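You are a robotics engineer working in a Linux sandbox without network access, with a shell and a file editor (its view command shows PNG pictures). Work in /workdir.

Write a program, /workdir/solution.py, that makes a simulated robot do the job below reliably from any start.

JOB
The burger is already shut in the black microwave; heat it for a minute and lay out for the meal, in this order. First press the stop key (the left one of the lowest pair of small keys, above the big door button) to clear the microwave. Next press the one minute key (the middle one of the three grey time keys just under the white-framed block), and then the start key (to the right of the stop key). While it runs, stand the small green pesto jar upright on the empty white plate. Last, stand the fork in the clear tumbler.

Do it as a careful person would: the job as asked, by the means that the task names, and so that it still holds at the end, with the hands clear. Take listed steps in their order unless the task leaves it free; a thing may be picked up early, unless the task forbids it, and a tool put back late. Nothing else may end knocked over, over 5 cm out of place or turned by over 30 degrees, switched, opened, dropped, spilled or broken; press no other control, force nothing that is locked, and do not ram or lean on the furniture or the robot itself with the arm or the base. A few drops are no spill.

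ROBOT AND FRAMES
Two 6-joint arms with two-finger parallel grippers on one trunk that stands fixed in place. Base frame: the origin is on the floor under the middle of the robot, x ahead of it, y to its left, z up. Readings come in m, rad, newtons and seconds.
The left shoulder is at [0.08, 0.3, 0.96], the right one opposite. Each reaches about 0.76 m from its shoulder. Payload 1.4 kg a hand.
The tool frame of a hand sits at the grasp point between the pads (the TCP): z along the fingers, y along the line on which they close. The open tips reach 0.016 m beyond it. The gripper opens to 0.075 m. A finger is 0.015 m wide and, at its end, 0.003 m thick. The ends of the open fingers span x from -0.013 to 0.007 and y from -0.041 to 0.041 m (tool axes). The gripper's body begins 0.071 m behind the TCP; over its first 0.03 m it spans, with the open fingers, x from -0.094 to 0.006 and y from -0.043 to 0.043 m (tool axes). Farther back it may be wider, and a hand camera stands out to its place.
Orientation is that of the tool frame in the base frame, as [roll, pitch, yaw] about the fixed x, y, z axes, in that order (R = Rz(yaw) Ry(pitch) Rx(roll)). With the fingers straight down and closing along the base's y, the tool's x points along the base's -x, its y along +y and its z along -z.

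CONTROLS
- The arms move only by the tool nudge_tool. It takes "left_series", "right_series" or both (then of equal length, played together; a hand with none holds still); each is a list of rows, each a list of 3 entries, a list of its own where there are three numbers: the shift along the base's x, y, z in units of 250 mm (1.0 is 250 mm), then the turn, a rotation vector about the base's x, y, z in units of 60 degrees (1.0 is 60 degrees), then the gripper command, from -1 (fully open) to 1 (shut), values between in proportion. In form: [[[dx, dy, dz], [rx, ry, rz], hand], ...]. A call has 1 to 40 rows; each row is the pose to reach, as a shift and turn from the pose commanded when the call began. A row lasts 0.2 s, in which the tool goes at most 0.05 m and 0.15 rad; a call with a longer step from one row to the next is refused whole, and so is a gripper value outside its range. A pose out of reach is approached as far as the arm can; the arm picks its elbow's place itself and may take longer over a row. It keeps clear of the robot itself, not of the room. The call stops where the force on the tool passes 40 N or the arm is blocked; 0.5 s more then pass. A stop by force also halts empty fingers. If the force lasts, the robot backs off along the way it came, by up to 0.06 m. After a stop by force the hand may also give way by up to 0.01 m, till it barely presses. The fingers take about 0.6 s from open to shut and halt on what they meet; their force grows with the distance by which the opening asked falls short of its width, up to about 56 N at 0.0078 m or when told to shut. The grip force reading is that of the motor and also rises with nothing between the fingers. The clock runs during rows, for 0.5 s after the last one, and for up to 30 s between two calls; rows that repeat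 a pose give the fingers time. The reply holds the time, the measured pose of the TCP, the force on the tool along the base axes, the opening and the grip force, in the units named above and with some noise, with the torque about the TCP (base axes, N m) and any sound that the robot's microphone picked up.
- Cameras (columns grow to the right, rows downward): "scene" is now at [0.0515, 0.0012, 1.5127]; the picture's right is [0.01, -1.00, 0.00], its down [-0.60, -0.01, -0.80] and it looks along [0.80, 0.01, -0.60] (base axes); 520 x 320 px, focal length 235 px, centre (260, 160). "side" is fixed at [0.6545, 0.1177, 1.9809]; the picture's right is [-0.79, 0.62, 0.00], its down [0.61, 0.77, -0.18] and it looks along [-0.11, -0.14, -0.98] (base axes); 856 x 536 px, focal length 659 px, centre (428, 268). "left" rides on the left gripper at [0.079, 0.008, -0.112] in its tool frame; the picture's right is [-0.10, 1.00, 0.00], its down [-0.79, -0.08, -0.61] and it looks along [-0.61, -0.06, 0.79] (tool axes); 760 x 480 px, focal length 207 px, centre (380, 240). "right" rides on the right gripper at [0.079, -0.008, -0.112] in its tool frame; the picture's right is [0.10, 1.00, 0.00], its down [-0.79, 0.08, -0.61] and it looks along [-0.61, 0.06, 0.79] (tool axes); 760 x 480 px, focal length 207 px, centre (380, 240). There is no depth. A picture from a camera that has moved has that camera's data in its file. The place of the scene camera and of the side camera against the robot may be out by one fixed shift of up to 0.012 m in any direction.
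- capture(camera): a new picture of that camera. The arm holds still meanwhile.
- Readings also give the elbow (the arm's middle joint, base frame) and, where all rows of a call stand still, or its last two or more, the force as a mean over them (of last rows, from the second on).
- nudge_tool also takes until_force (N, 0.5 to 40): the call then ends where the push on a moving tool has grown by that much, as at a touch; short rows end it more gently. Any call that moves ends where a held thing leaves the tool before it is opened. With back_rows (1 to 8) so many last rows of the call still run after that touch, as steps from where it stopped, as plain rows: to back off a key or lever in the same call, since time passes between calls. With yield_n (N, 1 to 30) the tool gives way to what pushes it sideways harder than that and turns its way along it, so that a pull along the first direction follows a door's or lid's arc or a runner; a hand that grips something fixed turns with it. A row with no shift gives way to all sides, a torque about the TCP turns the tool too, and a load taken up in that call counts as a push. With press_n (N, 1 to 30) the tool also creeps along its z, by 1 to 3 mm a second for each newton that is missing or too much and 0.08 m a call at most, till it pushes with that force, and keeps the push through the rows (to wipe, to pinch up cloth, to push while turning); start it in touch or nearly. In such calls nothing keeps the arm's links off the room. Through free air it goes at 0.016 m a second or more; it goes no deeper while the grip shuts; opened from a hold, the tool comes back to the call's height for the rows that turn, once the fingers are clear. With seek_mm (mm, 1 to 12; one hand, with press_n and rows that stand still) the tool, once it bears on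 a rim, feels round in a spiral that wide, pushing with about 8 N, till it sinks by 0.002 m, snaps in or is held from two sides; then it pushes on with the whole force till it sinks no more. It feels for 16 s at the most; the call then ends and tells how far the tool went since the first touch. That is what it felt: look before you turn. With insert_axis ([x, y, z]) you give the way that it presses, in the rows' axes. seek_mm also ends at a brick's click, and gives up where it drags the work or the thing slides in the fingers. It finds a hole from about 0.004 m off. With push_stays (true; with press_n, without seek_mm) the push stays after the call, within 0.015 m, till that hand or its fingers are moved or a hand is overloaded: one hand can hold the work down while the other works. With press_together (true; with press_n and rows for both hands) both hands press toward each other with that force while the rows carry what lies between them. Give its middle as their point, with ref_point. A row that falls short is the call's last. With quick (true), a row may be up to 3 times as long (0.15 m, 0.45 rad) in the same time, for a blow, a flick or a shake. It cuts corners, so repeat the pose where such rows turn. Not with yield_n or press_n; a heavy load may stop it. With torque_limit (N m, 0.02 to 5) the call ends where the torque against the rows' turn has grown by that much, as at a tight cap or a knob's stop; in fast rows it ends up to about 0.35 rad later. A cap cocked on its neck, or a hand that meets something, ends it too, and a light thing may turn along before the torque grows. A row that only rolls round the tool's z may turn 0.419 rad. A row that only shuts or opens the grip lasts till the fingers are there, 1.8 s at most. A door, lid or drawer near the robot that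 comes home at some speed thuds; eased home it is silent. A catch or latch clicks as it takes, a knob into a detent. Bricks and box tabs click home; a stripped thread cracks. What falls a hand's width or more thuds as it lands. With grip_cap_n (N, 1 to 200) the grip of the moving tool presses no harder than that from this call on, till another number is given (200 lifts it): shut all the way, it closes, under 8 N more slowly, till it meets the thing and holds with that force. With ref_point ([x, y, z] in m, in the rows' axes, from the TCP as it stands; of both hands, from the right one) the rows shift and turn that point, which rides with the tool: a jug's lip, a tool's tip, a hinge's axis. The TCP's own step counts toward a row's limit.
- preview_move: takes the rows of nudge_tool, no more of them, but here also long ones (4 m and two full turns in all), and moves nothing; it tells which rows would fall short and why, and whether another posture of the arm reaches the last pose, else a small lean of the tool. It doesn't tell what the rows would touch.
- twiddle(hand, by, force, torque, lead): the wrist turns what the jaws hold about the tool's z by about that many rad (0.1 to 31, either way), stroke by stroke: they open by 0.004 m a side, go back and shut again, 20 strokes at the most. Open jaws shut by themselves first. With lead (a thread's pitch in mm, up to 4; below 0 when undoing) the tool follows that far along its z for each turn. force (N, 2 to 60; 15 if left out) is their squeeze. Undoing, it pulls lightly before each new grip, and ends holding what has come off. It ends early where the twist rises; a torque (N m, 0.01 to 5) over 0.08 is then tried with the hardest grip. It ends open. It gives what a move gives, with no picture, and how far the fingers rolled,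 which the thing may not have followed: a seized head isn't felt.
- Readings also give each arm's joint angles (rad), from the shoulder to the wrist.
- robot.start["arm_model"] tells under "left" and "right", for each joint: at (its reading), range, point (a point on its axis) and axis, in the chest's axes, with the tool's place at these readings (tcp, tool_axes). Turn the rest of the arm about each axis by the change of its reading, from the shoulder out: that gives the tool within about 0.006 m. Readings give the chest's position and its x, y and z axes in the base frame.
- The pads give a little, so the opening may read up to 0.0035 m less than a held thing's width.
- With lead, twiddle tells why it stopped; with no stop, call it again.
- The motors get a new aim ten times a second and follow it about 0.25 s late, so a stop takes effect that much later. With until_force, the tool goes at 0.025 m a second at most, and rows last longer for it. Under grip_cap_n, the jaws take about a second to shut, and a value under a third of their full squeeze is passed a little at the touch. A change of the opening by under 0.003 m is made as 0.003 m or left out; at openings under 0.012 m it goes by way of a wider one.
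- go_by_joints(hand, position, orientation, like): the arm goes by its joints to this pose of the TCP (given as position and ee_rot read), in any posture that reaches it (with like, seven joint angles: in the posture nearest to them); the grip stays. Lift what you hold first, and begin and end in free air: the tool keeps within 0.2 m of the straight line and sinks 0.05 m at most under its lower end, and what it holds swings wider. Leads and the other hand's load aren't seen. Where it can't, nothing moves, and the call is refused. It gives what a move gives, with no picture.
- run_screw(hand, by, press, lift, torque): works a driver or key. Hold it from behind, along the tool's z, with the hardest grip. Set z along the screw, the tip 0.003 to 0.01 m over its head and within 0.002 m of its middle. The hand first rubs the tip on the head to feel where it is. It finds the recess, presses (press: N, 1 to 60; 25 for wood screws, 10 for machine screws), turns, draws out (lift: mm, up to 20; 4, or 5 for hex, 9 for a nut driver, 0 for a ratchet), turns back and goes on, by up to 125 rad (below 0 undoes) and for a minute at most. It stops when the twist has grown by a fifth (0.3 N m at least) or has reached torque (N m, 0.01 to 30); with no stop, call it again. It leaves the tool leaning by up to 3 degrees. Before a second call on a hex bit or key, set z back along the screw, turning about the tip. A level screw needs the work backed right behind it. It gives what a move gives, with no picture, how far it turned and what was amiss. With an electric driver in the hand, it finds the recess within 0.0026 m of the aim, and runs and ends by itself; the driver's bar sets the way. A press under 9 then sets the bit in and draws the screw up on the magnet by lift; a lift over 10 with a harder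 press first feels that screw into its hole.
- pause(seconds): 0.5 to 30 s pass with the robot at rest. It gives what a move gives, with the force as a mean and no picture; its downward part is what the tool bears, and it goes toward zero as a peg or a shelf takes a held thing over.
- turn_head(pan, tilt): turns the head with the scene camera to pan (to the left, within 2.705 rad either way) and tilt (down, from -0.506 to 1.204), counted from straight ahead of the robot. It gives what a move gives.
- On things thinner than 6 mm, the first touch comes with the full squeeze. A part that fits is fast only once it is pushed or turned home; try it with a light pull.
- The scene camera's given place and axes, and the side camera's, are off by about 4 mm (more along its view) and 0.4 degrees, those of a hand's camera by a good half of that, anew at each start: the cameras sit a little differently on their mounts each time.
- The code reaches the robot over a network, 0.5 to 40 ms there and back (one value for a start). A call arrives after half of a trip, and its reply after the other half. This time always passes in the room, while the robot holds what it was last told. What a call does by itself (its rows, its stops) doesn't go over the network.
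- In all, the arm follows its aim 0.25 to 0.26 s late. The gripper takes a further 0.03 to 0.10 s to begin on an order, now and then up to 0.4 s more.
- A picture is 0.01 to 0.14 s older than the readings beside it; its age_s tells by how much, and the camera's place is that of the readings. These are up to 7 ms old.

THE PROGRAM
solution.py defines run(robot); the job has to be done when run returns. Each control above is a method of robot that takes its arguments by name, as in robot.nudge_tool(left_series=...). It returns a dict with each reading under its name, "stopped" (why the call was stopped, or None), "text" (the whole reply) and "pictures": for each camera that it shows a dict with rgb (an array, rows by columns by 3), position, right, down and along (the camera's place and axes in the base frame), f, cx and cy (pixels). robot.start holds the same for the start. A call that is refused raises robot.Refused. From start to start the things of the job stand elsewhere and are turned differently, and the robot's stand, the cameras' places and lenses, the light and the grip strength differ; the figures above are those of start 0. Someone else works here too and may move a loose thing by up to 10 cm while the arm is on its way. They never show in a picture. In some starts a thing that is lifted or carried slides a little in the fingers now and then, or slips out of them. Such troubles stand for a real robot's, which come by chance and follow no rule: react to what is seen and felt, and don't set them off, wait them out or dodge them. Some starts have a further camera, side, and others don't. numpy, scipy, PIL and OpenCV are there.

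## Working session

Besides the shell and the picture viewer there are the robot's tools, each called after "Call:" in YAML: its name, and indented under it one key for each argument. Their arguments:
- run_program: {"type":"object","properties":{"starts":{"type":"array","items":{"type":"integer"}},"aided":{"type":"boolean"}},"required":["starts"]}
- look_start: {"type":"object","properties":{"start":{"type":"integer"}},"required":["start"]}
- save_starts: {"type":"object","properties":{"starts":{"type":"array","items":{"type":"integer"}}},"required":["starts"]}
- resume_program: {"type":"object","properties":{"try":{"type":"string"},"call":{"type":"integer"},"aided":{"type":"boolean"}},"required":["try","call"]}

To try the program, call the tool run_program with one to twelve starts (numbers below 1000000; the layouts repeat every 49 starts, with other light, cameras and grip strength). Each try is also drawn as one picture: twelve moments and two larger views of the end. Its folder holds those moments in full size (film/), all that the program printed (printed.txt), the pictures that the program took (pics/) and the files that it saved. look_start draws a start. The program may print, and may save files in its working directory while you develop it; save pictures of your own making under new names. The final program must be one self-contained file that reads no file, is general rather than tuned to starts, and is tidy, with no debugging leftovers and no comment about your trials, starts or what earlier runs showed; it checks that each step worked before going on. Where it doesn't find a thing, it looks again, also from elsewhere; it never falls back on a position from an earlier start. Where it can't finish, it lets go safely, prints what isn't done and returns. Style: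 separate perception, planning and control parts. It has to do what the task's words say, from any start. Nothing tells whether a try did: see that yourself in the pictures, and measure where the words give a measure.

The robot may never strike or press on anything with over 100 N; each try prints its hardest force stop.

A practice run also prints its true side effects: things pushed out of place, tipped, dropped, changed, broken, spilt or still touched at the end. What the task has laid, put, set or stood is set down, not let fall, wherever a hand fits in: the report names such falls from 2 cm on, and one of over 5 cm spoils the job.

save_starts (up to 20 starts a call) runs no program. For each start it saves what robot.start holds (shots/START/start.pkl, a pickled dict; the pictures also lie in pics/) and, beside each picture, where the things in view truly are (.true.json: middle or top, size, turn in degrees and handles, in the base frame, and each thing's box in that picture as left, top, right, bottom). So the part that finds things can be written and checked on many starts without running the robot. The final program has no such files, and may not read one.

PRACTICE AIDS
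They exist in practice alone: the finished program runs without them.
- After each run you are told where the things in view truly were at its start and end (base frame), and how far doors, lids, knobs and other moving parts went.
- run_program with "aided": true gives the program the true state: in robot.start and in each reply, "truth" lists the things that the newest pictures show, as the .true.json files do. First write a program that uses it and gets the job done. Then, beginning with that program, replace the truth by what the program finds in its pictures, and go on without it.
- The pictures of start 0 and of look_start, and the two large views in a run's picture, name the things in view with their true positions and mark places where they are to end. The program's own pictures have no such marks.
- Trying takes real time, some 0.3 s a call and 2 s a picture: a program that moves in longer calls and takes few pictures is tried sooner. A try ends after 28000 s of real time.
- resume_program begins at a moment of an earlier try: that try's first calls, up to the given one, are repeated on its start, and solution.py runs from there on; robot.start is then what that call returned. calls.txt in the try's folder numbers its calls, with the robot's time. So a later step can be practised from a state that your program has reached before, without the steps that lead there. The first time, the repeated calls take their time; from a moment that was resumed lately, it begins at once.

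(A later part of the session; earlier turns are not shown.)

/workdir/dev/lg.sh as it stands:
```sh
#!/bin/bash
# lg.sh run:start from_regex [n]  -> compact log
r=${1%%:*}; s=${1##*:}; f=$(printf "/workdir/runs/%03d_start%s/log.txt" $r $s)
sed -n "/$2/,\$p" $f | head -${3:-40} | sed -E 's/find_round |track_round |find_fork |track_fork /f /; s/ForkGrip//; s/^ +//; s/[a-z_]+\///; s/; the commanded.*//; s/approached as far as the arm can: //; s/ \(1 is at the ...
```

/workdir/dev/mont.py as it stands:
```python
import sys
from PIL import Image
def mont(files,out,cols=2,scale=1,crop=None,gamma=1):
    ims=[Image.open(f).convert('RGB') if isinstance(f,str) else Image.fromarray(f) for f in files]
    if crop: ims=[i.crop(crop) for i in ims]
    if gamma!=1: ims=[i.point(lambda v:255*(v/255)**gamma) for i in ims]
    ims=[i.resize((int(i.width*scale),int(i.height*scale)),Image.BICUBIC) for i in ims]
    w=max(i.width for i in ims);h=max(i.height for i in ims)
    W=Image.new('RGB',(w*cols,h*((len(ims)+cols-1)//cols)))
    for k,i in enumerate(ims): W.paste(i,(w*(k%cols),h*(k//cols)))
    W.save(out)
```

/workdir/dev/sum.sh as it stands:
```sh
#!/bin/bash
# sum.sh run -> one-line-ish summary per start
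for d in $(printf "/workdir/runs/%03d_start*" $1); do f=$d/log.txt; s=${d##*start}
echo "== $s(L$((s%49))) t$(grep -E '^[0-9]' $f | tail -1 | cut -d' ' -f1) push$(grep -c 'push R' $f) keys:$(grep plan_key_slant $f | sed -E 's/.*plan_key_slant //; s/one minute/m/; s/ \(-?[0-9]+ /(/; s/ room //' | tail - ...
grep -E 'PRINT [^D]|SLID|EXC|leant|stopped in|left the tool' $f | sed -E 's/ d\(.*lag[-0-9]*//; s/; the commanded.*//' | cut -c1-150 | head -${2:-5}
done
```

Call:
run_program:
  starts: [424,426,427,430,431,432,433,434,436,437,438,453]
  aided: false

```text
start 424: the program ran to its end; ended at 108 s after 115 calls; force stops 0; side effects: none; picture: runs/018_start424/film.png
truly, at the start (base frame, m): stop key middle [0.754, -0.389, 0.976], slid to -0.0 (shut 0.0, open 0.001); one min key middle [0.748, -0.409, 1.046], slid to -0.0 (shut 0.0, open 0.001); start key middle [0.743, -0.427, 0.977], slid to -0.0 (shut 0.0, open 0.001); green pesto jar middle [0.508, -0.289, 0.943], turned -156.0 degrees; side plate middle [0.445, -0.101, 0.91], turned 152.0 degrees; fork middle [0.331, 0.172, 0.911], turned -82.0 degrees; tumbler middle [0.523, 0.096, 0.946], turned -10.0 degrees; lid middle [0.508, -0.289, 0.983], turned -156.0 degrees; top drawer middle [0.542, 0.367, 0.779], slid to 0.0 (shut 0.0, open 0.475); cheese slice middle [0.645, 0.54, 0.909]; cheese saucer middle [0.645, 0.54, 0.91], turned -90.0 degrees; microwave wall switch middle [0.666, -0.539, 1.046], turned to 10.0 degrees (shut -10.0, open 10.0); pasta bag middle [0.664, -0.509, 0.962], turned -180.0 degrees
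truly, at the end (base frame, m): stop key middle [0.754, -0.389, 0.976], slid to -0.0 (shut 0.0, open 0.001); one min key middle [0.748, -0.409, 1.046], slid to -0.0 (shut 0.0, open 0.001); start key middle [0.743, -0.427, 0.977], slid to -0.0 (shut 0.0, open 0.001); green pesto jar middle [0.447, -0.101, 0.949], turned -132.0 degrees; side plate middle [0.445, -0.101, 0.91], turned 152.0 degrees; fork middle [0.551, 0.083, 0.99], turned 155.0 degrees; tumbler middle [0.523, 0.096, 0.946], turned -10.0 degrees; lid middle [0.447, -0.101, 0.989], turned -132.0 degrees
truly, parts that move: stop key slides from 0 (shut) to 1 (open) mm: -0 at the start, -0 to -0 on the way, -0 at the end; one min key slides from 0 (shut) to 1 (open) mm: -0 at the start, -0 to -0 on the way, -0 at the end; start key slides from 0 (shut) to 1 (open) mm: -0 at the start, -0 to -0 on the way, -0 at the end; top drawer slides from 0 (shut) to 475 (open) mm: 0 at the start, 0 to 0 on the way, 0 at the end; microwave wall switch turns from -10 (shut) to 10 (open) degrees: 10 at the start, 10 to 10 on the way, 10 at the end; thaw by weight key slides from 0 (shut) to 1 (open) mm: -0 at the start, -0 to -0 on the way, -0 at the end; pizza key slides from 0 (shut) to 1 (open) mm: -0 at the start, -0 to -0 on the way, -0 at the end; baked potato key slides from 0 (shut) to 1 (open) mm: -0 at the start, -0 to -0 on the way, -0 at the end
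Done.

start 426: the program ran to its end; ended at 106 s after 120 calls; force stops 0; side effects: none; picture: runs/018_start426/film.png
truly, at the start (base frame, m): stop key middle [0.804, -0.289, 0.976], slid to -0.0 (shut 0.0, open 0.001); one min key middle [0.798, -0.309, 1.046], slid to -0.0 (shut 0.0, open 0.001); start key middle [0.793, -0.327, 0.977], slid to -0.0 (shut 0.0, open 0.001); green pesto jar middle [0.401, -0.198, 0.943], turned -38.0 degrees; side plate middle [0.473, 0.029, 0.91], turned 165.0 degrees; fork middle [0.48, 0.329, 0.911], turned -31.0 degrees; tumbler middle [0.59, 0.21, 0.946], turned -90.0 degrees; lid middle [0.401, -0.198, 0.983], turned -38.0 degrees; top drawer middle [0.592, 0.467, 0.779], slid to 0.0 (shut 0.0, open 0.475); second drawer middle [0.592, 0.467, 0.635], slid to 0.0 (shut 0.0, open 0.475); right cupboard door middle [0.394, -0.135, 0.51], turned to 0.0 degrees (shut 0.0, open 108.0); pasta bag middle [0.714, -0.409, 0.962], turned -180.0 degrees
truly, at the end (base frame, m): stop key middle [0.804, -0.289, 0.976], slid to -0.0 (shut 0.0, open 0.001); one min key middle [0.798, -0.309, 1.046], slid to -0.0 (shut 0.0, open 0.001); start key middle [0.793, -0.327, 0.977], slid to -0.0 (shut 0.0, open 0.001); green pesto jar middle [0.478, 0.033, 0.949], turned -15.0 degrees; side plate middle [0.473, 0.029, 0.91], turned 165.0 degrees; fork middle [0.619, 0.205, 0.989], turned -5.0 degrees; tumbler middle [0.59, 0.21, 0.946], turned -90.0 degrees
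truly, parts that move: stop key slides from 0 (shut) to 1 (open) mm: -0 at the start, -0 to -0 on the way, -0 at the end; one min key slides from 0 (shut) to 1 (open) mm: -0 at the start, -0 to -0 on the way, -0 at the end; start key slides from 0 (shut) to 1 (open) mm: -0 at the start, -0 to -0 on the way, -0 at the end; top drawer slides from 0 (shut) to 475 (open) mm: 0 at the start, 0 to 0 on the way, 0 at the end; second drawer slides from 0 (shut) to 475 (open) mm: 0 at the start, 0 to 0 on the way, 0 at the end; right cupboard door turns from 0 (shut) to 108 (open) degrees: 0 at the start, 0 to 0 on the way, 0 at the end; thaw by weight key slides from 0 (shut) to 1 (open) mm: -0 at the start, -0 to -0 on the way, -0 at the end; pizza key slides from 0 (shut) to 1 (open) mm: -0 at the start, -0 to -0 on the way, -0 at the end
Done.

start 427: the program ran to its end; ended at 103 s after 113 calls; force stops 0; side effects: none; picture: runs/018_start427/film.png
truly, at the start (base frame, m): stop key middle [0.754, -0.389, 0.976], slid to -0.0 (shut 0.0, open 0.001); one min key middle [0.748, -0.409, 1.046], slid to -0.0 (shut 0.0, open 0.001); start key middle [0.743, -0.427, 0.977], slid to -0.0 (shut 0.0, open 0.001); green pesto jar middle [0.384, -0.317, 0.943], turned -176.0 degrees; side plate middle [0.397, -0.154, 0.91], turned 6.0 degrees; fork middle [0.452, 0.147, 0.911], turned 76.0 degrees; tumbler middle [0.54, 0.11, 0.946], turned -90.0 degrees; lid middle [0.384, -0.317, 0.983], turned -176.0 degrees; top drawer middle [0.542, 0.367, 0.779], slid to 0.0 (shut 0.0, open 0.475); cheese slice middle [0.645, 0.54, 0.909]; cheese saucer middle [0.645, 0.54, 0.91], turned -90.0 degrees; microwave wall switch middle [0.666, -0.539, 1.046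], turned to 10.0 degrees (shut -10.0, open 10.0); pasta bag middle [0.664, -0.509, 0.962], turned -180.0 degrees
truly, at the end (base frame, m): stop key middle [0.754, -0.389, 0.976], slid to -0.0 (shut 0.0, open 0.001); one min key middle [0.748, -0.409, 1.046], slid to -0.0 (shut 0.0, open 0.001); start key middle [0.743, -0.427, 0.977], slid to -0.0 (shut 0.0, open 0.001); green pesto jar middle [0.405, -0.147, 0.949], turned -149.0 degrees; side plate middle [0.397, -0.154, 0.91], turned 6.0 degrees; fork middle [0.568, 0.096, 0.99], turned 153.0 degrees; tumbler middle [0.54, 0.11, 0.946], turned -90.0 degrees; lid middle [0.405, -0.147, 0.989], turned -149.0 degrees
truly, parts that move: stop key slides from 0 (shut) to 1 (open) mm: -0 at the start, -0 to -0 on the way, -0 at the end; one min key slides from 0 (shut) to 1 (open) mm: -0 at the start, -0 to -0 on the way, -0 at the end; start key slides from 0 (shut) to 1 (open) mm: -0 at the start, -0 to -0 on the way, -0 at the end; top drawer slides from 0 (shut) to 475 (open) mm: 0 at the start, 0 to 0 on the way, 0 at the end; microwave wall switch turns from -10 (shut) to 10 (open) degrees: 10 at the start, 10 to 10 on the way, 10 at the end; thaw by weight key slides from 0 (shut) to 1 (open) mm: -0 at the start, -0 to -0 on the way, -0 at the end; pizza key slides from 0 (shut) to 1 (open) mm: -0 at the start, -0 to -0 on the way, -0 at the end; baked potato key slides from 0 (shut) to 1 (open) mm: -0 at the start, -0 to -0 on the way, -0 at the end
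Done.

start 430: the program ran to its end; ended at 111 s after 125 calls; force stops 0; side effects: none; picture: runs/018_start430/film.png
truly, at the start (base frame, m): stop key middle [0.804, -0.289, 0.976], slid to -0.0 (shut 0.0, open 0.001); one min key middle [0.798, -0.309, 1.046], slid to -0.0 (shut 0.0, open 0.001); start key middle [0.793, -0.327, 0.977], slid to -0.0 (shut 0.0, open 0.001); green pesto jar middle [0.524, -0.289, 0.943], turned -119.0 degrees; side plate middle [0.472, -0.004, 0.91], turned 57.0 degrees; fork middle [0.433, 0.295, 0.911], turned 134.0 degrees; tumbler middle [0.59, 0.21, 0.946], turned -90.0 degrees; lid middle [0.524, -0.289, 0.983], turned -120.0 degrees; top drawer middle [0.592, 0.467, 0.779], slid to 0.0 (shut 0.0, open 0.475); right cupboard door middle [0.394, -0.135, 0.51], turned to 0.0 degrees (shut 0.0, open 108.0); pasta bag middle [0.714, -0.409, 0.962], turned -180.0 degrees; second drawer middle [0.592, 0.467, 0.635], slid to 0.0 (shut 0.0, open 0.475)
truly, at the end (base frame, m): stop key middle [0.804, -0.289, 0.976], slid to -0.0 (shut 0.0, open 0.001); one min key middle [0.798, -0.309, 1.046], slid to -0.0 (shut 0.0, open 0.001); start key middle [0.793, -0.327, 0.977], slid to -0.0 (shut 0.0, open 0.001); green pesto jar middle [0.474, -0.002, 0.949], turned -86.0 degrees; side plate middle [0.472, -0.004, 0.91], turned 57.0 degrees; fork middle [0.624, 0.206, 0.99], turned 174.0 degrees; tumbler middle [0.593, 0.21, 0.946], turned -87.0 degrees; lid middle [0.474, -0.002, 0.989], turned -86.0 degrees
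truly, parts that move: stop key slides from 0 (shut) to 1 (open) mm: -0 at the start, -0 to -0 on the way, -0 at the end; one min key slides from 0 (shut) to 1 (open) mm: -0 at the start, -0 to -0 on the way, -0 at the end; start key slides from 0 (shut) to 1 (open) mm: -0 at the start, -0 to -0 on the way, -0 at the end; top drawer slides from 0 (shut) to 475 (open) mm: 0 at the start, 0 to 0 on the way, 0 at the end; right cupboard door turns from 0 (shut) to 108 (open) degrees: 0 at the start, 0 to 0 on the way, 0 at the end; second drawer slides from 0 (shut) to 475 (open) mm: 0 at the start, 0 to 0 on the way, 0 at the end; pizza key slides from 0 (shut) to 1 (open) mm: -0 at the start, -0 to -0 on the way, -0 at the end; thaw by weight key slides from 0 (shut) to 1 (open) mm: -0 at the start, -0 to -0 on the way, -0 at the end
Done.

start 431: the program ran to its end; ended at 102 s after 117 calls; force stops 0; side effects: none; picture: runs/018_start431/film.png
truly, at the start (base frame, m): stop key middle [0.804, -0.289, 0.976], slid to -0.0 (shut 0.0, open 0.001); one min key middle [0.798, -0.309, 1.046], slid to -0.0 (shut 0.0, open 0.001); start key middle [0.793, -0.327, 0.977], slid to -0.0 (shut 0.0, open 0.001); green pesto jar middle [0.553, -0.18, 0.943], turned 59.0 degrees; side plate middle [0.468, 0.022, 0.91], turned -9.0 degrees; fork middle [0.448, 0.362, 0.911], turned 48.0 degrees; tumbler middle [0.593, 0.308, 0.946], turned 30.0 degrees; lid middle [0.553, -0.18, 0.983], turned 59.0 degrees; top drawer middle [0.592, 0.467, 0.779], slid to 0.0 (shut 0.0, open 0.475); second drawer middle [0.592, 0.467, 0.635], slid to 0.0 (shut 0.0, open 0.475); right cupboard door middle [0.394, -0.135, 0.51], turned to 0.0 degrees (shut 0.0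, open 108.0); pasta bag middle [0.714, -0.409, 0.962], turned -180.0 degrees
truly, at the end (base frame, m): stop key middle [0.804, -0.289, 0.976], slid to -0.0 (shut 0.0, open 0.001); one min key middle [0.798, -0.309, 1.046], slid to -0.0 (shut 0.0, open 0.001); start key middle [0.793, -0.327, 0.977], slid to -0.0 (shut 0.0, open 0.001); green pesto jar middle [0.473, 0.019, 0.949], turned 83.0 degrees; side plate middle [0.468, 0.022, 0.91], turned -9.0 degrees; fork middle [0.623, 0.309, 0.988], turned 2.0 degrees; tumbler middle [0.593, 0.308, 0.946], turned 30.0 degrees; lid middle [0.473, 0.019, 0.989], turned 83.0 degrees
truly, parts that move: stop key slides from 0 (shut) to 1 (open) mm: -0 at the start, -0 to -0 on the way, -0 at the end; one min key slides from 0 (shut) to 1 (open) mm: -0 at the start, -0 to -0 on the way, -0 at the end; start key slides from 0 (shut) to 1 (open) mm: -0 at the start, -0 to -0 on the way, -0 at the end; top drawer slides from 0 (shut) to 475 (open) mm: 0 at the start, 0 to 0 on the way, 0 at the end; second drawer slides from 0 (shut) to 475 (open) mm: 0 at the start, 0 to 0 on the way, 0 at the end; right cupboard door turns from 0 (shut) to 108 (open) degrees: 0 at the start, 0 to 0 on the way, 0 at the end; microwave wall switch turns from -10 (shut) to 10 (open) degrees: 10 at the start, 10 to 10 on the way, 10 at the end; pizza key slides from 0 (shut) to 1 (open) mm: -0 at the start, -0 to -0 on the way, -0 at the end
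Done.

start 432: the program ran to its end; ended at 98 s after 111 calls; force stops 0; side effects: none; picture: runs/018_start432/film.png
truly, at the start (base frame, m): stop key middle [0.804, -0.289, 0.976], slid to -0.0 (shut 0.0, open 0.001); one min key middle [0.798, -0.309, 1.046], slid to -0.0 (shut 0.0, open 0.001); start key middle [0.793, -0.327, 0.977], slid to -0.0 (shut 0.0, open 0.001); green pesto jar middle [0.586, -0.152, 0.943], turned -165.0 degrees; side plate middle [0.57, 0.03, 0.91], turned -90.0 degrees; fork middle [0.517, 0.335, 0.911], turned 156.0 degrees; tumbler middle [0.482, 0.2, 0.946], turned -66.0 degrees; lid middle [0.586, -0.152, 0.983], turned -166.0 degrees; top drawer middle [0.592, 0.467, 0.779], slid to 0.0 (shut 0.0, open 0.475); second drawer middle [0.592, 0.467, 0.635], slid to 0.0 (shut 0.0, open 0.475); right cupboard door middle [0.394, -0.135, 0.51], turned to 0.0 degrees (shut 0.0, open 108.0); pasta bag middle [0.714, -0.409, 0.962], turned -180.0 degrees
truly, at the end (base frame, m): stop key middle [0.804, -0.289, 0.976], slid to -0.0 (shut 0.0, open 0.001); one min key middle [0.798, -0.309, 1.046], slid to -0.0 (shut 0.0, open 0.001); start key middle [0.793, -0.327, 0.977], slid to -0.0 (shut 0.0, open 0.001); green pesto jar middle [0.57, 0.027, 0.949], turned -146.0 degrees; side plate middle [0.57, 0.03, 0.91], turned -90.0 degrees; fork middle [0.512, 0.193, 0.99], turned 167.0 degrees; tumbler middle [0.482, 0.2, 0.946], turned -66.0 degrees
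truly, parts that move: stop key slides from 0 (shut) to 1 (open) mm: -0 at the start, -0 to -0 on the way, -0 at the end; one min key slides from 0 (shut) to 1 (open) mm: -0 at the start, -0 to -0 on the way, -0 at the end; start key slides from 0 (shut) to 1 (open) mm: -0 at the start, -0 to -0 on the way, -0 at the end; top drawer slides from 0 (shut) to 475 (open) mm: 0 at the start, 0 to 0 on the way, 0 at the end; second drawer slides from 0 (shut) to 475 (open) mm: 0 at the start, 0 to 0 on the way, 0 at the end; right cupboard door turns from 0 (shut) to 108 (open) degrees: 0 at the start, 0 to 0 on the way, 0 at the end; pizza key slides from 0 (shut) to 1 (open) mm: -0 at the start, -0 to -0 on the way, -0 at the end; thaw by weight key slides from 0 (shut) to 1 (open) mm: -0 at the start, -0 to -0 on the way, -0 at the end
Done.

start 433: the program ran to its end; ended at 102 s after 115 calls; force stops 0; side effects: none; picture: runs/018_start433/film.png
truly, at the start (base frame, m): stop key middle [0.804, -0.289, 0.976], slid to -0.0 (shut 0.0, open 0.001); one min key middle [0.798, -0.309, 1.046], slid to -0.0 (shut 0.0, open 0.001); start key middle [0.793, -0.327, 0.977], slid to -0.0 (shut 0.0, open 0.001); green pesto jar middle [0.411, -0.229, 0.943], turned -33.0 degrees; side plate middle [0.526, 0.0, 0.91], turned 50.0 degrees; fork middle [0.513, 0.199, 0.911], turned -173.0 degrees; tumbler middle [0.559, 0.302, 0.946], turned 13.0 degrees; lid middle [0.411, -0.229, 0.983], turned -33.0 degrees; top drawer middle [0.592, 0.467, 0.779], slid to 0.0 (shut 0.0, open 0.475); second drawer middle [0.592, 0.467, 0.635], slid to 0.0 (shut 0.0, open 0.475); pasta bag middle [0.714, -0.409, 0.962], turned -180.0 degrees
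truly, at the end (base frame, m): stop key middle [0.804, -0.289, 0.976], slid to -0.0 (shut 0.0, open 0.001); one min key middle [0.798, -0.309, 1.046], slid to -0.0 (shut 0.0, open 0.001); start key middle [0.793, -0.327, 0.977], slid to -0.0 (shut 0.0, open 0.001); green pesto jar middle [0.526, 0.004, 0.949], turned 0.0 degrees; side plate middle [0.526, 0.0, 0.91], turned 50.0 degrees; fork middle [0.592, 0.305, 0.99], turned -177.0 degrees; tumbler middle [0.561, 0.303, 0.946], turned 14.0 degrees
truly, parts that move: stop key slides from 0 (shut) to 1 (open) mm: -0 at the start, -0 to -0 on the way, -0 at the end; one min key slides from 0 (shut) to 1 (open) mm: -0 at the start, -0 to -0 on the way, -0 at the end; start key slides from 0 (shut) to 1 (open) mm: -0 at the start, -0 to -0 on the way, -0 at the end; top drawer slides from 0 (shut) to 475 (open) mm: 0 at the start, 0 to 0 on the way, 0 at the end; second drawer slides from 0 (shut) to 475 (open) mm: 0 at the start, 0 to 0 on the way, 0 at the end; thaw by weight key slides from 0 (shut) to 1 (open) mm: -0 at the start, -0 to -0 on the way, -0 at the end; pizza key slides from 0 (shut) to 1 (open) mm: -0 at the start, -0 to -0 on the way, -0 at the end; ready meal key slides from 0 (shut) to 1 (open) mm: -0 at the start, -0 to -0 on the way, -0 at the end
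Done.

start 434: the program ran to its end; ended at 107 s after 119 calls; force stops 0; side effects: none; picture: runs/018_start434/film.png
truly, at the start (base frame, m): stop key middle [0.754, -0.339, 0.976], slid to -0.0 (shut 0.0, open 0.001); one min key middle [0.748, -0.359, 1.046], slid to -0.0 (shut 0.0, open 0.001); start key middle [0.743, -0.377, 0.977], slid to -0.0 (shut 0.0, open 0.001); green pesto jar middle [0.55, -0.175, 0.943], turned -97.0 degrees; side plate middle [0.472, -0.012, 0.91], turned 97.0 degrees; fork middle [0.358, 0.215, 0.911], turned 53.0 degrees; tumbler middle [0.499, 0.196, 0.946], turned 128.0 degrees; lid middle [0.55, -0.175, 0.983], turned -97.0 degrees; pasta bag middle [0.664, -0.459, 0.962], turned -180.0 degrees; microwave wall switch middle [0.666, -0.489, 1.046], turned to 10.0 degrees (shut -10.0, open 10.0); cook power key middle [0.748, -0.359, 1.031], slid to -0.0 (shut 0.0, open 0.001); weight up key middle [0.744, -0.374, 1.012], slid to -0.0 (shut 0.0, open 0.001); ten sec key middle [0.742, -0.379, 1.046], slid to -0.0 (shut 0.0, open 0.001); time of day key middle [0.744, -0.374, 0.997], slid to -0.0 (shut 0.0, open 0.001); weight down key middle [0.752, -0.343, 1.012], slid to -0.0 (shut 0.0, open 0.001); ready meal key middle [0.742, -0.379, 1.065], slid to -0.0 (shut 0.0, open 0.001)
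truly, at the end (base frame, m): stop key middle [0.754, -0.339, 0.976], slid to -0.0 (shut 0.0, open 0.001); one min key middle [0.748, -0.359, 1.046], slid to -0.0 (shut 0.0, open 0.001); start key middle [0.743, -0.377, 0.977], slid to -0.0 (shut 0.0, open 0.001); green pesto jar middle [0.481, -0.007, 0.949], turned -75.0 degrees; side plate middle [0.472, -0.012, 0.91], turned 96.0 degrees; fork middle [0.532, 0.192, 0.99], turned 168.0 degrees; tumbler middle [0.502, 0.198, 0.946], turned 125.0 degrees; lid middle [0.481, -0.007, 0.989], turned -75.0 degrees; microwave wall switch middle [0.666, -0.489, 1.046], turned to 10.0 degrees (shut -10.0, open 10.0); pasta bag middle [0.664, -0.459, 0.962], turned -180.0 degrees; thaw by weight key middle [0.744, -0.374, 1.101], slid to -0.0 (shut 0.0, open 0.001)
truly, parts that move: stop key slides from 0 (shut) to 1 (open) mm: -0 at the start, -0 to -0 on the way, -0 at the end; one min key slides from 0 (shut) to 1 (open) mm: -0 at the start, -0 to -0 on the way, -0 at the end; start key slides from 0 (shut) to 1 (open) mm: -0 at the start, -0 to -0 on the way, -0 at the end; microwave wall switch turns from -10 (shut) to 10 (open) degrees: 10 at the start, 10 to 10 on the way, 10 at the end; cook power key slides from 0 (shut) to 1 (open) mm: -0 at the start, -0 to -0 on the way, -0 at the end; weight up key slides from 0 (shut) to 1 (open) mm: -0 at the start, -0 to -0 on the way, -0 at the end; ten sec key slides from 0 (shut) to 1 (open) mm: -0 at the start, -0 to -0 on the way, -0 at the end; time of day key slides from 0 (shut) to 1 (open) mm: -0 at the start, -0 to -0 on the way, -0 at the end
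Done.

start 436: the program ran to its end; ended at 102 s after 117 calls; force stops 0; side effects: none; picture: runs/018_start436/film.png
truly, at the start (base frame, m): stop key middle [0.804, -0.289, 0.976], slid to -0.0 (shut 0.0, open 0.001); one min key middle [0.798, -0.309, 1.046], slid to -0.0 (shut 0.0, open 0.001); start key middle [0.793, -0.327, 0.977], slid to -0.0 (shut 0.0, open 0.001); green pesto jar middle [0.51, -0.185, 0.943], turned -27.0 degrees; side plate middle [0.46, 0.041, 0.91], turned 170.0 degrees; fork middle [0.551, 0.313, 0.911], turned 169.0 degrees; tumbler middle [0.59, 0.21, 0.946], turned -90.0 degrees; lid middle [0.51, -0.185, 0.983], turned -28.0 degrees; top drawer middle [0.592, 0.467, 0.779], slid to 0.0 (shut 0.0, open 0.475); second drawer middle [0.592, 0.467, 0.635], slid to 0.0 (shut 0.0, open 0.475); right cupboard door middle [0.394, -0.135, 0.51], turned to 0.0 degrees (shut 0.0, open 108.0); pasta bag middle [0.714, -0.409, 0.962], turned -180.0 degrees
truly, at the end (base frame, m): stop key middle [0.804, -0.289, 0.976], slid to -0.0 (shut 0.0, open 0.001); one min key middle [0.798, -0.309, 1.046], slid to -0.0 (shut 0.0, open 0.001); start key middle [0.793, -0.327, 0.977], slid to -0.0 (shut 0.0, open 0.001); green pesto jar middle [0.459, 0.037, 0.949], turned 12.0 degrees; side plate middle [0.46, 0.041, 0.91], turned 170.0 degrees; fork middle [0.615, 0.204, 0.99], turned 172.0 degrees; tumbler middle [0.584, 0.208, 0.946], turned -88.0 degrees
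truly, parts that move: stop key slides from 0 (shut) to 1 (open) mm: -0 at the start, -0 to -0 on the way, -0 at the end; one min key slides from 0 (shut) to 1 (open) mm: -0 at the start, -0 to -0 on the way, -0 at the end; start key slides from 0 (shut) to 1 (open) mm: -0 at the start, -0 to -0 on the way, -0 at the end; top drawer slides from 0 (shut) to 475 (open) mm: 0 at the start, 0 to 0 on the way, 0 at the end; second drawer slides from 0 (shut) to 475 (open) mm: 0 at the start, 0 to 0 on the way, 0 at the end; right cupboard door turns from 0 (shut) to 108 (open) degrees: 0 at the start, 0 to 0 on the way, 0 at the end; pizza key slides from 0 (shut) to 1 (open) mm: -0 at the start, -0 to -0 on the way, -0 at the end; thaw by weight key slides from 0 (shut) to 1 (open) mm: -0 at the start, -0 to -0 on the way, -0 at the end
Done.

start 437: the program ran to its end; ended at 104 s after 114 calls; force stops 0; side effects: none; picture: runs/018_start437/film.png
truly, at the start (base frame, m): stop key middle [0.804, -0.289, 0.976], slid to -0.0 (shut 0.0, open 0.001); one min key middle [0.798, -0.309, 1.046], slid to -0.0 (shut 0.0, open 0.001); start key middle [0.793, -0.327, 0.977], slid to -0.0 (shut 0.0, open 0.001); green pesto jar middle [0.475, -0.19, 0.943], turned -19.0 degrees; side plate middle [0.58, 0.016, 0.91], turned -178.0 degrees; fork middle [0.482, 0.282, 0.911], turned -76.0 degrees; tumbler middle [0.586, 0.229, 0.946], turned 125.0 degrees; lid middle [0.475, -0.19, 0.983], turned -19.0 degrees; top drawer middle [0.592, 0.467, 0.779], slid to 0.0 (shut 0.0, open 0.475); second drawer middle [0.592, 0.467, 0.635], slid to 0.0 (shut 0.0, open 0.475); right cupboard door middle [0.394, -0.135, 0.51], turned to 0.0 degrees (shut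 0.0, open 108.0); pasta bag middle [0.714, -0.409, 0.962], turned -180.0 degrees
truly, at the end (base frame, m): stop key middle [0.804, -0.289, 0.976], slid to -0.0 (shut 0.0, open 0.001); one min key middle [0.798, -0.309, 1.046], slid to -0.0 (shut 0.0, open 0.001); start key middle [0.793, -0.327, 0.977], slid to -0.0 (shut 0.0, open 0.001); green pesto jar middle [0.575, 0.019, 0.949], turned -2.0 degrees; side plate middle [0.58, 0.016, 0.91], turned -178.0 degrees; fork middle [0.617, 0.225, 0.99], turned 171.0 degrees; tumbler middle [0.586, 0.229, 0.946], turned 125.0 degrees
truly, parts that move: stop key slides from 0 (shut) to 1 (open) mm: -0 at the start, -0 to -0 on the way, -0 at the end; one min key slides from 0 (shut) to 1 (open) mm: -0 at the start, -0 to -0 on the way, -0 at the end; start key slides from 0 (shut) to 1 (open) mm: -0 at the start, -0 to -0 on the way, -0 at the end; top drawer slides from 0 (shut) to 475 (open) mm: 0 at the start, 0 to 0 on the way, 0 at the end; second drawer slides from 0 (shut) to 475 (open) mm: 0 at the start, 0 to 0 on the way, 0 at the end; right cupboard door turns from 0 (shut) to 108 (open) degrees: 0 at the start, 0 to 0 on the way, 0 at the end; microwave wall switch turns from -10 (shut) to 10 (open) degrees: 10 at the start, 10 to 10 on the way, 10 at the end; thaw by weight key slides from 0 (shut) to 1 (open) mm: -0 at the start, -0 to -0 on the way, -0 at the end
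Done.

start 438: the program ran to its end; ended at 100 s after 116 calls; force stops 0; side effects: none; picture: runs/018_start438/film.png
truly, at the start (base frame, m): stop key middle [0.804, -0.289, 0.976], slid to -0.0 (shut 0.0, open 0.001); one min key middle [0.798, -0.309, 1.046], slid to -0.0 (shut 0.0, open 0.001); start key middle [0.793, -0.327, 0.977], slid to -0.0 (shut 0.0, open 0.001); green pesto jar middle [0.528, -0.259, 0.943], turned -85.0 degrees; side plate middle [0.511, 0.029, 0.91], turned -167.0 degrees; fork middle [0.456, 0.338, 0.911], turned -175.0 degrees; tumbler middle [0.591, 0.23, 0.946], turned -154.0 degrees; lid middle [0.528, -0.259, 0.983], turned -85.0 degrees; top drawer middle [0.592, 0.467, 0.779], slid to 0.0 (shut 0.0, open 0.475); right cupboard door middle [0.394, -0.135, 0.51], turned to 0.0 degrees (shut 0.0, open 108.0); pasta bag middle [0.714, -0.409, 0.962], turned -180.0 degrees; second drawer middle [0.592, 0.467, 0.635], slid to 0.0 (shut 0.0, open 0.475)
truly, at the end (base frame, m): stop key middle [0.804, -0.289, 0.976], slid to -0.0 (shut 0.0, open 0.001); one min key middle [0.798, -0.309, 1.046], slid to -0.0 (shut 0.0, open 0.001); start key middle [0.793, -0.327, 0.977], slid to -0.0 (shut 0.0, open 0.001); green pesto jar middle [0.512, 0.027, 0.949], turned -53.0 degrees; side plate middle [0.511, 0.029, 0.91], turned -167.0 degrees; fork middle [0.622, 0.226, 0.99], turned 171.0 degrees; tumbler middle [0.591, 0.23, 0.946], turned -154.0 degrees
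truly, parts that move: stop key slides from 0 (shut) to 1 (open) mm: -0 at the start, -0 to -0 on the way, -0 at the end; one min key slides from 0 (shut) to 1 (open) mm: -0 at the start, -0 to -0 on the way, -0 at the end; start key slides from 0 (shut) to 1 (open) mm: -0 at the start, -0 to -0 on the way, -0 at the end; top drawer slides from 0 (shut) to 475 (open) mm: 0 at the start, 0 to 0 on the way, 0 at the end; right cupboard door turns from 0 (shut) to 108 (open) degrees: 0 at the start, 0 to 0 on the way, 0 at the end; second drawer slides from 0 (shut) to 475 (open) mm: 0 at the start, 0 to 0 on the way, 0 at the end; thaw by weight key slides from 0 (shut) to 1 (open) mm: -0 at the start, -0 to -0 on the way, -0 at the end; pizza key slides from 0 (shut) to 1 (open) mm: -0 at the start, -0 to -0 on the way, -0 at the end
Done.

start 453: the program ran to its end; ended at 159 s after 164 calls; force stops 0; side effects: none; picture: runs/018_start453/film.png
truly, at the start (base frame, m): one min key middle [0.798, -0.309, 1.046], slid to -0.0 (shut 0.0, open 0.001); start key middle [0.793, -0.327, 0.977], slid to -0.0 (shut 0.0, open 0.001); green pesto jar middle [0.589, -0.247, 0.943], turned 98.0 degrees; side plate middle [0.547, 0.031, 0.91], turned -19.0 degrees; fork middle [0.501, 0.301, 0.911], turned 81.0 degrees; tumbler middle [0.603, 0.234, 0.946], turned 92.0 degrees; lid middle [0.589, -0.247, 0.983], turned 98.0 degrees; top drawer middle [0.592, 0.467, 0.779], slid to 0.0 (shut 0.0, open 0.475); second drawer middle [0.592, 0.467, 0.635], slid to 0.0 (shut 0.0, open 0.475); right cupboard door middle [0.394, -0.135, 0.51], turned to 0.0 degrees (shut 0.0, open 108.0); pasta bag middle [0.714, -0.409, 0.962], turned -180.0 degrees
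truly, at the end (base frame, m): stop key middle [0.804, -0.289, 0.976], slid to -0.0 (shut 0.0, open 0.001); one min key middle [0.798, -0.309, 1.046], slid to -0.0 (shut 0.0, open 0.001); start key middle [0.793, -0.327, 0.977], slid to -0.0 (shut 0.0, open 0.001); green pesto jar middle [0.516, 0.012, 0.949], turned 126.0 degrees; side plate middle [0.547, 0.031, 0.91], turned -19.0 degrees; fork middle [0.635, 0.23, 0.99], turned 172.0 degrees; tumbler middle [0.605, 0.235, 0.946], turned 93.0 degrees
truly, parts that move: one min key slides from 0 (shut) to 1 (open) mm: -0 at the start, -0 to -0 on the way, -0 at the end; start key slides from 0 (shut) to 1 (open) mm: -0 at the start, -0 to -0 on the way, -0 at the end; top drawer slides from 0 (shut) to 475 (open) mm: 0 at the start, 0 to 0 on the way, 0 at the end; second drawer slides from 0 (shut) to 475 (open) mm: 0 at the start, 0 to 0 on the way, 0 at the end; right cupboard door turns from 0 (shut) to 108 (open) degrees: 0 at the start, 0 to 0 on the way, 0 at the end; stop key slides from 0 (shut) to 1 (open) mm: -0 at the start, -0 to -0 on the way, -0 at the end; thaw by weight key slides from 0 (shut) to 1 (open) mm: -0 at the start, -0 to -0 on the way, -0 at the end; pizza key slides from 0 (shut) to 1 (open) mm: -0 at the start, -0 to -0 on the way, -0 at the end
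Done.
```

```bash
cd /workdir && bash dev/sum.sh 18 4; bash dev/lg.sh 18:453 'stand_jar\|start_microwave' 200 | grep -n -E 'set_jar|place_jar|plate|take_jar|carry' | tail -32
```

```text
== 424(L32) t107.5 push15 keys:stop(20 95)24 m(8 95)41 start(20 95)28   (True,0,0) stand 0.71
== 426(L34) t105.8 push16 keys:stop(8 95)45 m(8 95)72 start(8 95)44   (False,10,0) stand 0.71
== 427(L35) t103.1 push16 keys:stop(11 95)25 m(8 95)55 start(14 95)33   (True,-5,-5) stand 0.78
== 430(L38) t111.1 push19 keys:stop(20 95)30 m(8 95)43 start(20 95)28   (True,20,0) stand 0.83
== 431(L39) t102.4 push15 keys:stop(14 60)24 m(8 95)48 start(11 75)25   (False,5,0) stand 0.69
== 432(L40) t97.9 push15 keys:stop(20 95)27 m(8 95)55 start(8 95)29   (True,15,0) stand 0.79
== 433(L41) t101.9 push15 keys:stop(8 95)31 m(8 95)63 start(8 95)27   (True,20,0) stand 0.71
== 434(L42) t107.1 push15 keys:stop(8 95)32 m(8 95)74 start(8 95)51   (True,0,0) stand 0.79
== 436(L44) t102.2 push15 keys:stop(20 95)24 m(8 95)43 start(20 95)29   (True,25,5) stand 0.83
== 437(L45) t104.3 push15 keys:stop(17 95)30 m(8 95)46 start(14 95)25   (True,-5,0) stand 0.81
== 438(L46) t100.4 push15 keys:stop(20 95)27 m(8 95)42 start(20 95)25   (True,10,0) stand 0.78
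== 453(L12) t159.1 push15 keys:stop(8 95)44 m(8 95)35 start(14 60)26  spare (565 -360 900) bare 0.89 (True,0,-5)(True,0,0) stand 0.80
   #39 find_held_jar SLID by(0 0 6)
   #40 find_held_jar SLID by(-0 0 -60)
10:#37 f scene e plate 0.98 (547 38 900)
24:#50 f right e plate 0.95 (551 27 904)
32:95 set_jar_down R n5 d(-78 -55 118) p(466 -28 1144) F(-4 -2 -4) w70 lag4
34:#51 f right e plate 0.70 (556 28 905)
97:#68 f scene e plate 0.97 (547 38 900)
```

View /workdir/runs/018_start453/film.png

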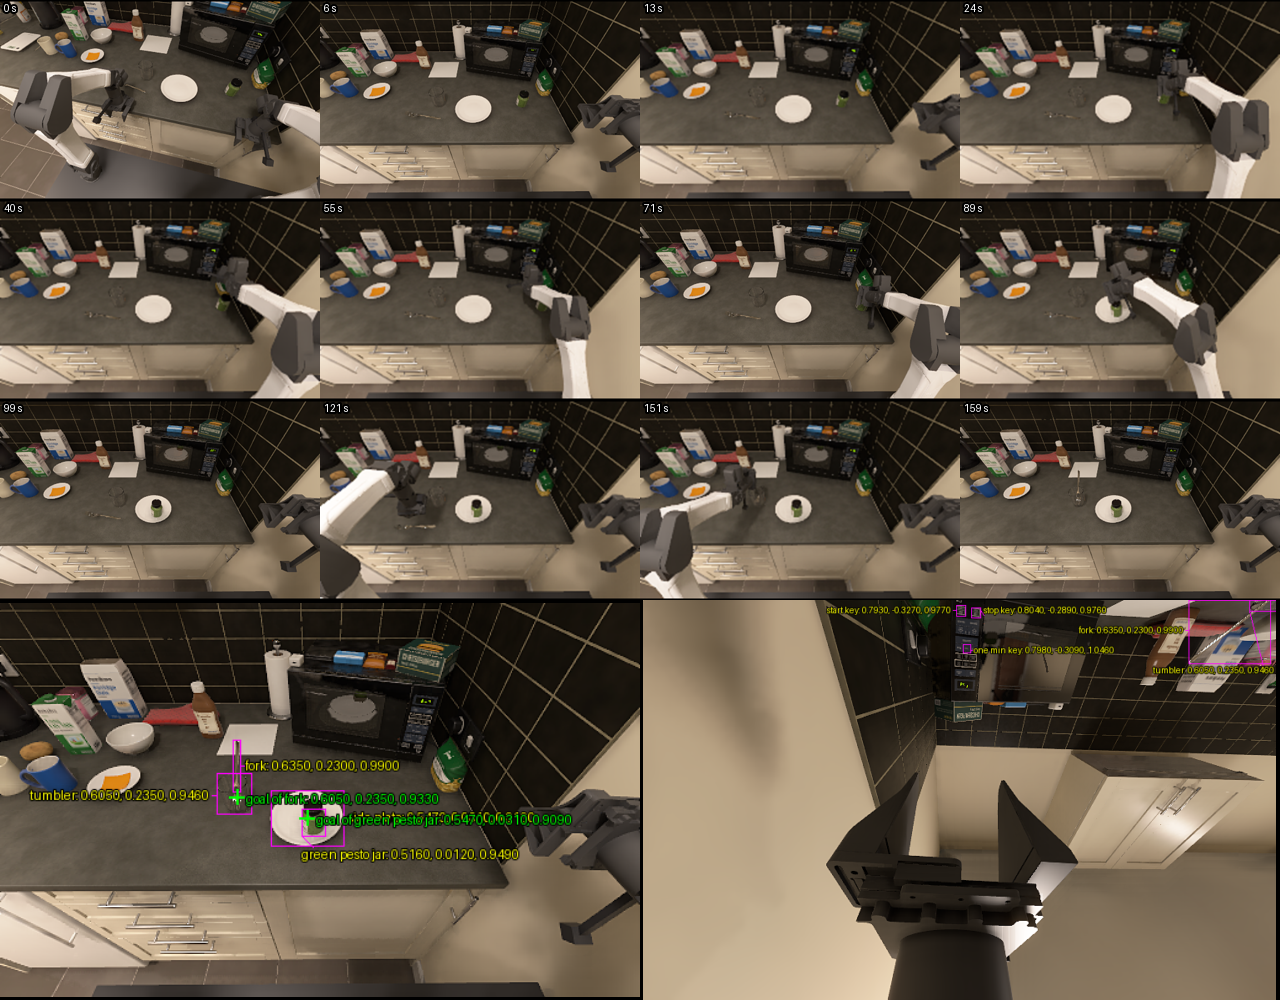

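```bash
cd /workdir && bash dev/lg.sh 18:453 '#36 ' 48; cd dev; python show.py 3 0.56 18:453 38 39 40 41 46 50
```

```text
#36 f right sto jar 0.56 (560 -354 897)
70 steer R n3 d(35 -4 -33) p(565 -355 929) F(-5 2 0) w75 lag0
71 set_fingers R n2 d(0 0 0) p(565 -355 929) F(-4 1 -1) w59 lag0
#37 f scene e plate 0.98 (547 38 900)
73 steer R n3 d(0 0 41) p(556 -354 944) F(-2 0 -6) w59 lag-27
#39 find_held_jar SLID by(0 0 6)
74 steer R n2 d(0 0 21) p(567 -355 984) F(-1 0 -0) w46 lag-8
#40 find_held_jar SLID by(-0 0 -60)
76 steer R n3 d(0 0 41) p(561 -354 1017) F(-2 0 -5) w46 lag-17
77 steer R n3 d(-2 56 8) p(560 -300 1016) F(4 -0 -3) w46 lag-26
79 steer R n3 d(-2 56 9) p(558 -244 1023) F(-2 -1 -4) w46 lag-29
80 steer R n3 d(-2 56 2) p(552 -189 1030) F(-7 -3 -6) w46 lag-24
82 steer R n3 d(-1 56 -4) p(550 -135 1029) F(-4 -2 -5) w46 lag-21
83 steer R n3 d(-1 57 -3) p(552 -76 1027) F(-10 -5 -8) w45 lag-19
85 steer R n2 d(-1 37 -1) p(551 -40 1026) F(-13 -7 -9) w45 lag-19
86 steer R n2 d(-2 38 -0) p(548 -0 1025) F(2 1 -3) w45 lag-19
87 steer R n2 d(-2 37 0) p(548 34 1026) F(-6 -5 -6) w45 lag-19
#50 f right e plate 0.95 (551 27 904)
89 steer R n1 d(-7 -14 -10) p(538 24 997) F(11 8 0) w45 lag-38
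90 lower R n1 d(0 0 -6) p(538 24 998) F(8 6 -0) w45 lag-31
90 lower R n1 d(0 0 -6) p(538 24 994) F(6 5 0) w45 lag-29
91 lower R n1 d(0 0 -6) p(539 24 994) F(9 6 2) w45 lag-23
92 lower R n1 d(0 0 -6) p(539 25 994) F(10 8 3) w45 lag-17
93 set_down R n2 d(0 0 11) p(537 22 998) F(-5 -2 -5) w45 lag-24
94 set_fingers R n2 d(0 0 0) p(543 26 1008) F(2 1 -1) w70 lag-15
95 set_jar_down R n5 d(-78 -55 118) p(466 -28 1144) F(-4 -2 -4) w70 lag4
#51 f right sto jar 0.72 (526 6 900)
#51 f right e plate 0.70 (556 28 905)
98 park R n9 d(-166 -301 59) p(300 -331 1200) F(1 3 2) w70 lag1
#52 f scene tumbler 0.35 (602 242 900)
#53 f scene fork 0.55 (498 306 900) h81
102 travel L n10 d(261 -275 -39) p(421 303 1112) F(-6 -1 -6) w32 lag2
#54 f left fork 0.90 (508 293 900) h86
#54 plan_fork_grip (tines_down=True, tilt=0, lean=-5)
106 travel L n13 d(49 -26 -79) p(469 280 1036) F(1 1 2) w32 lag5
#55 f left fork 0.92 (503 299 901) h84
#55 f left fork 0.93 (500 303 902) h84
#55 f left fork 0.93 (500 303 902) h84
109 steer L n4 d(27 16 -64) p(497 292 968) F(-7 0 -4) w32 lag3
#56 f left fork 0.66 (484 306 899) h93
#56 f left fork 0.22 (625 272 899) h349
#56 f left fork 0.40 (625 271 899) h349
112 steer L n2 d(-14 -20 -31) p(485 276 932) F(-0 1 -0) w32 lag-2
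#57 f left fork 0.33 (486 306 900) h276
#57 f left fork 0.26 (664 248 901) h511
#57 f left fork 0.70 (681 239 903) h510
117 travel L n14 d(-52 19 175) p(433 292 1105) F(-5 0 -7) w32 lag-5
#58 f left fork 0.90 (437 316 904) h97
```

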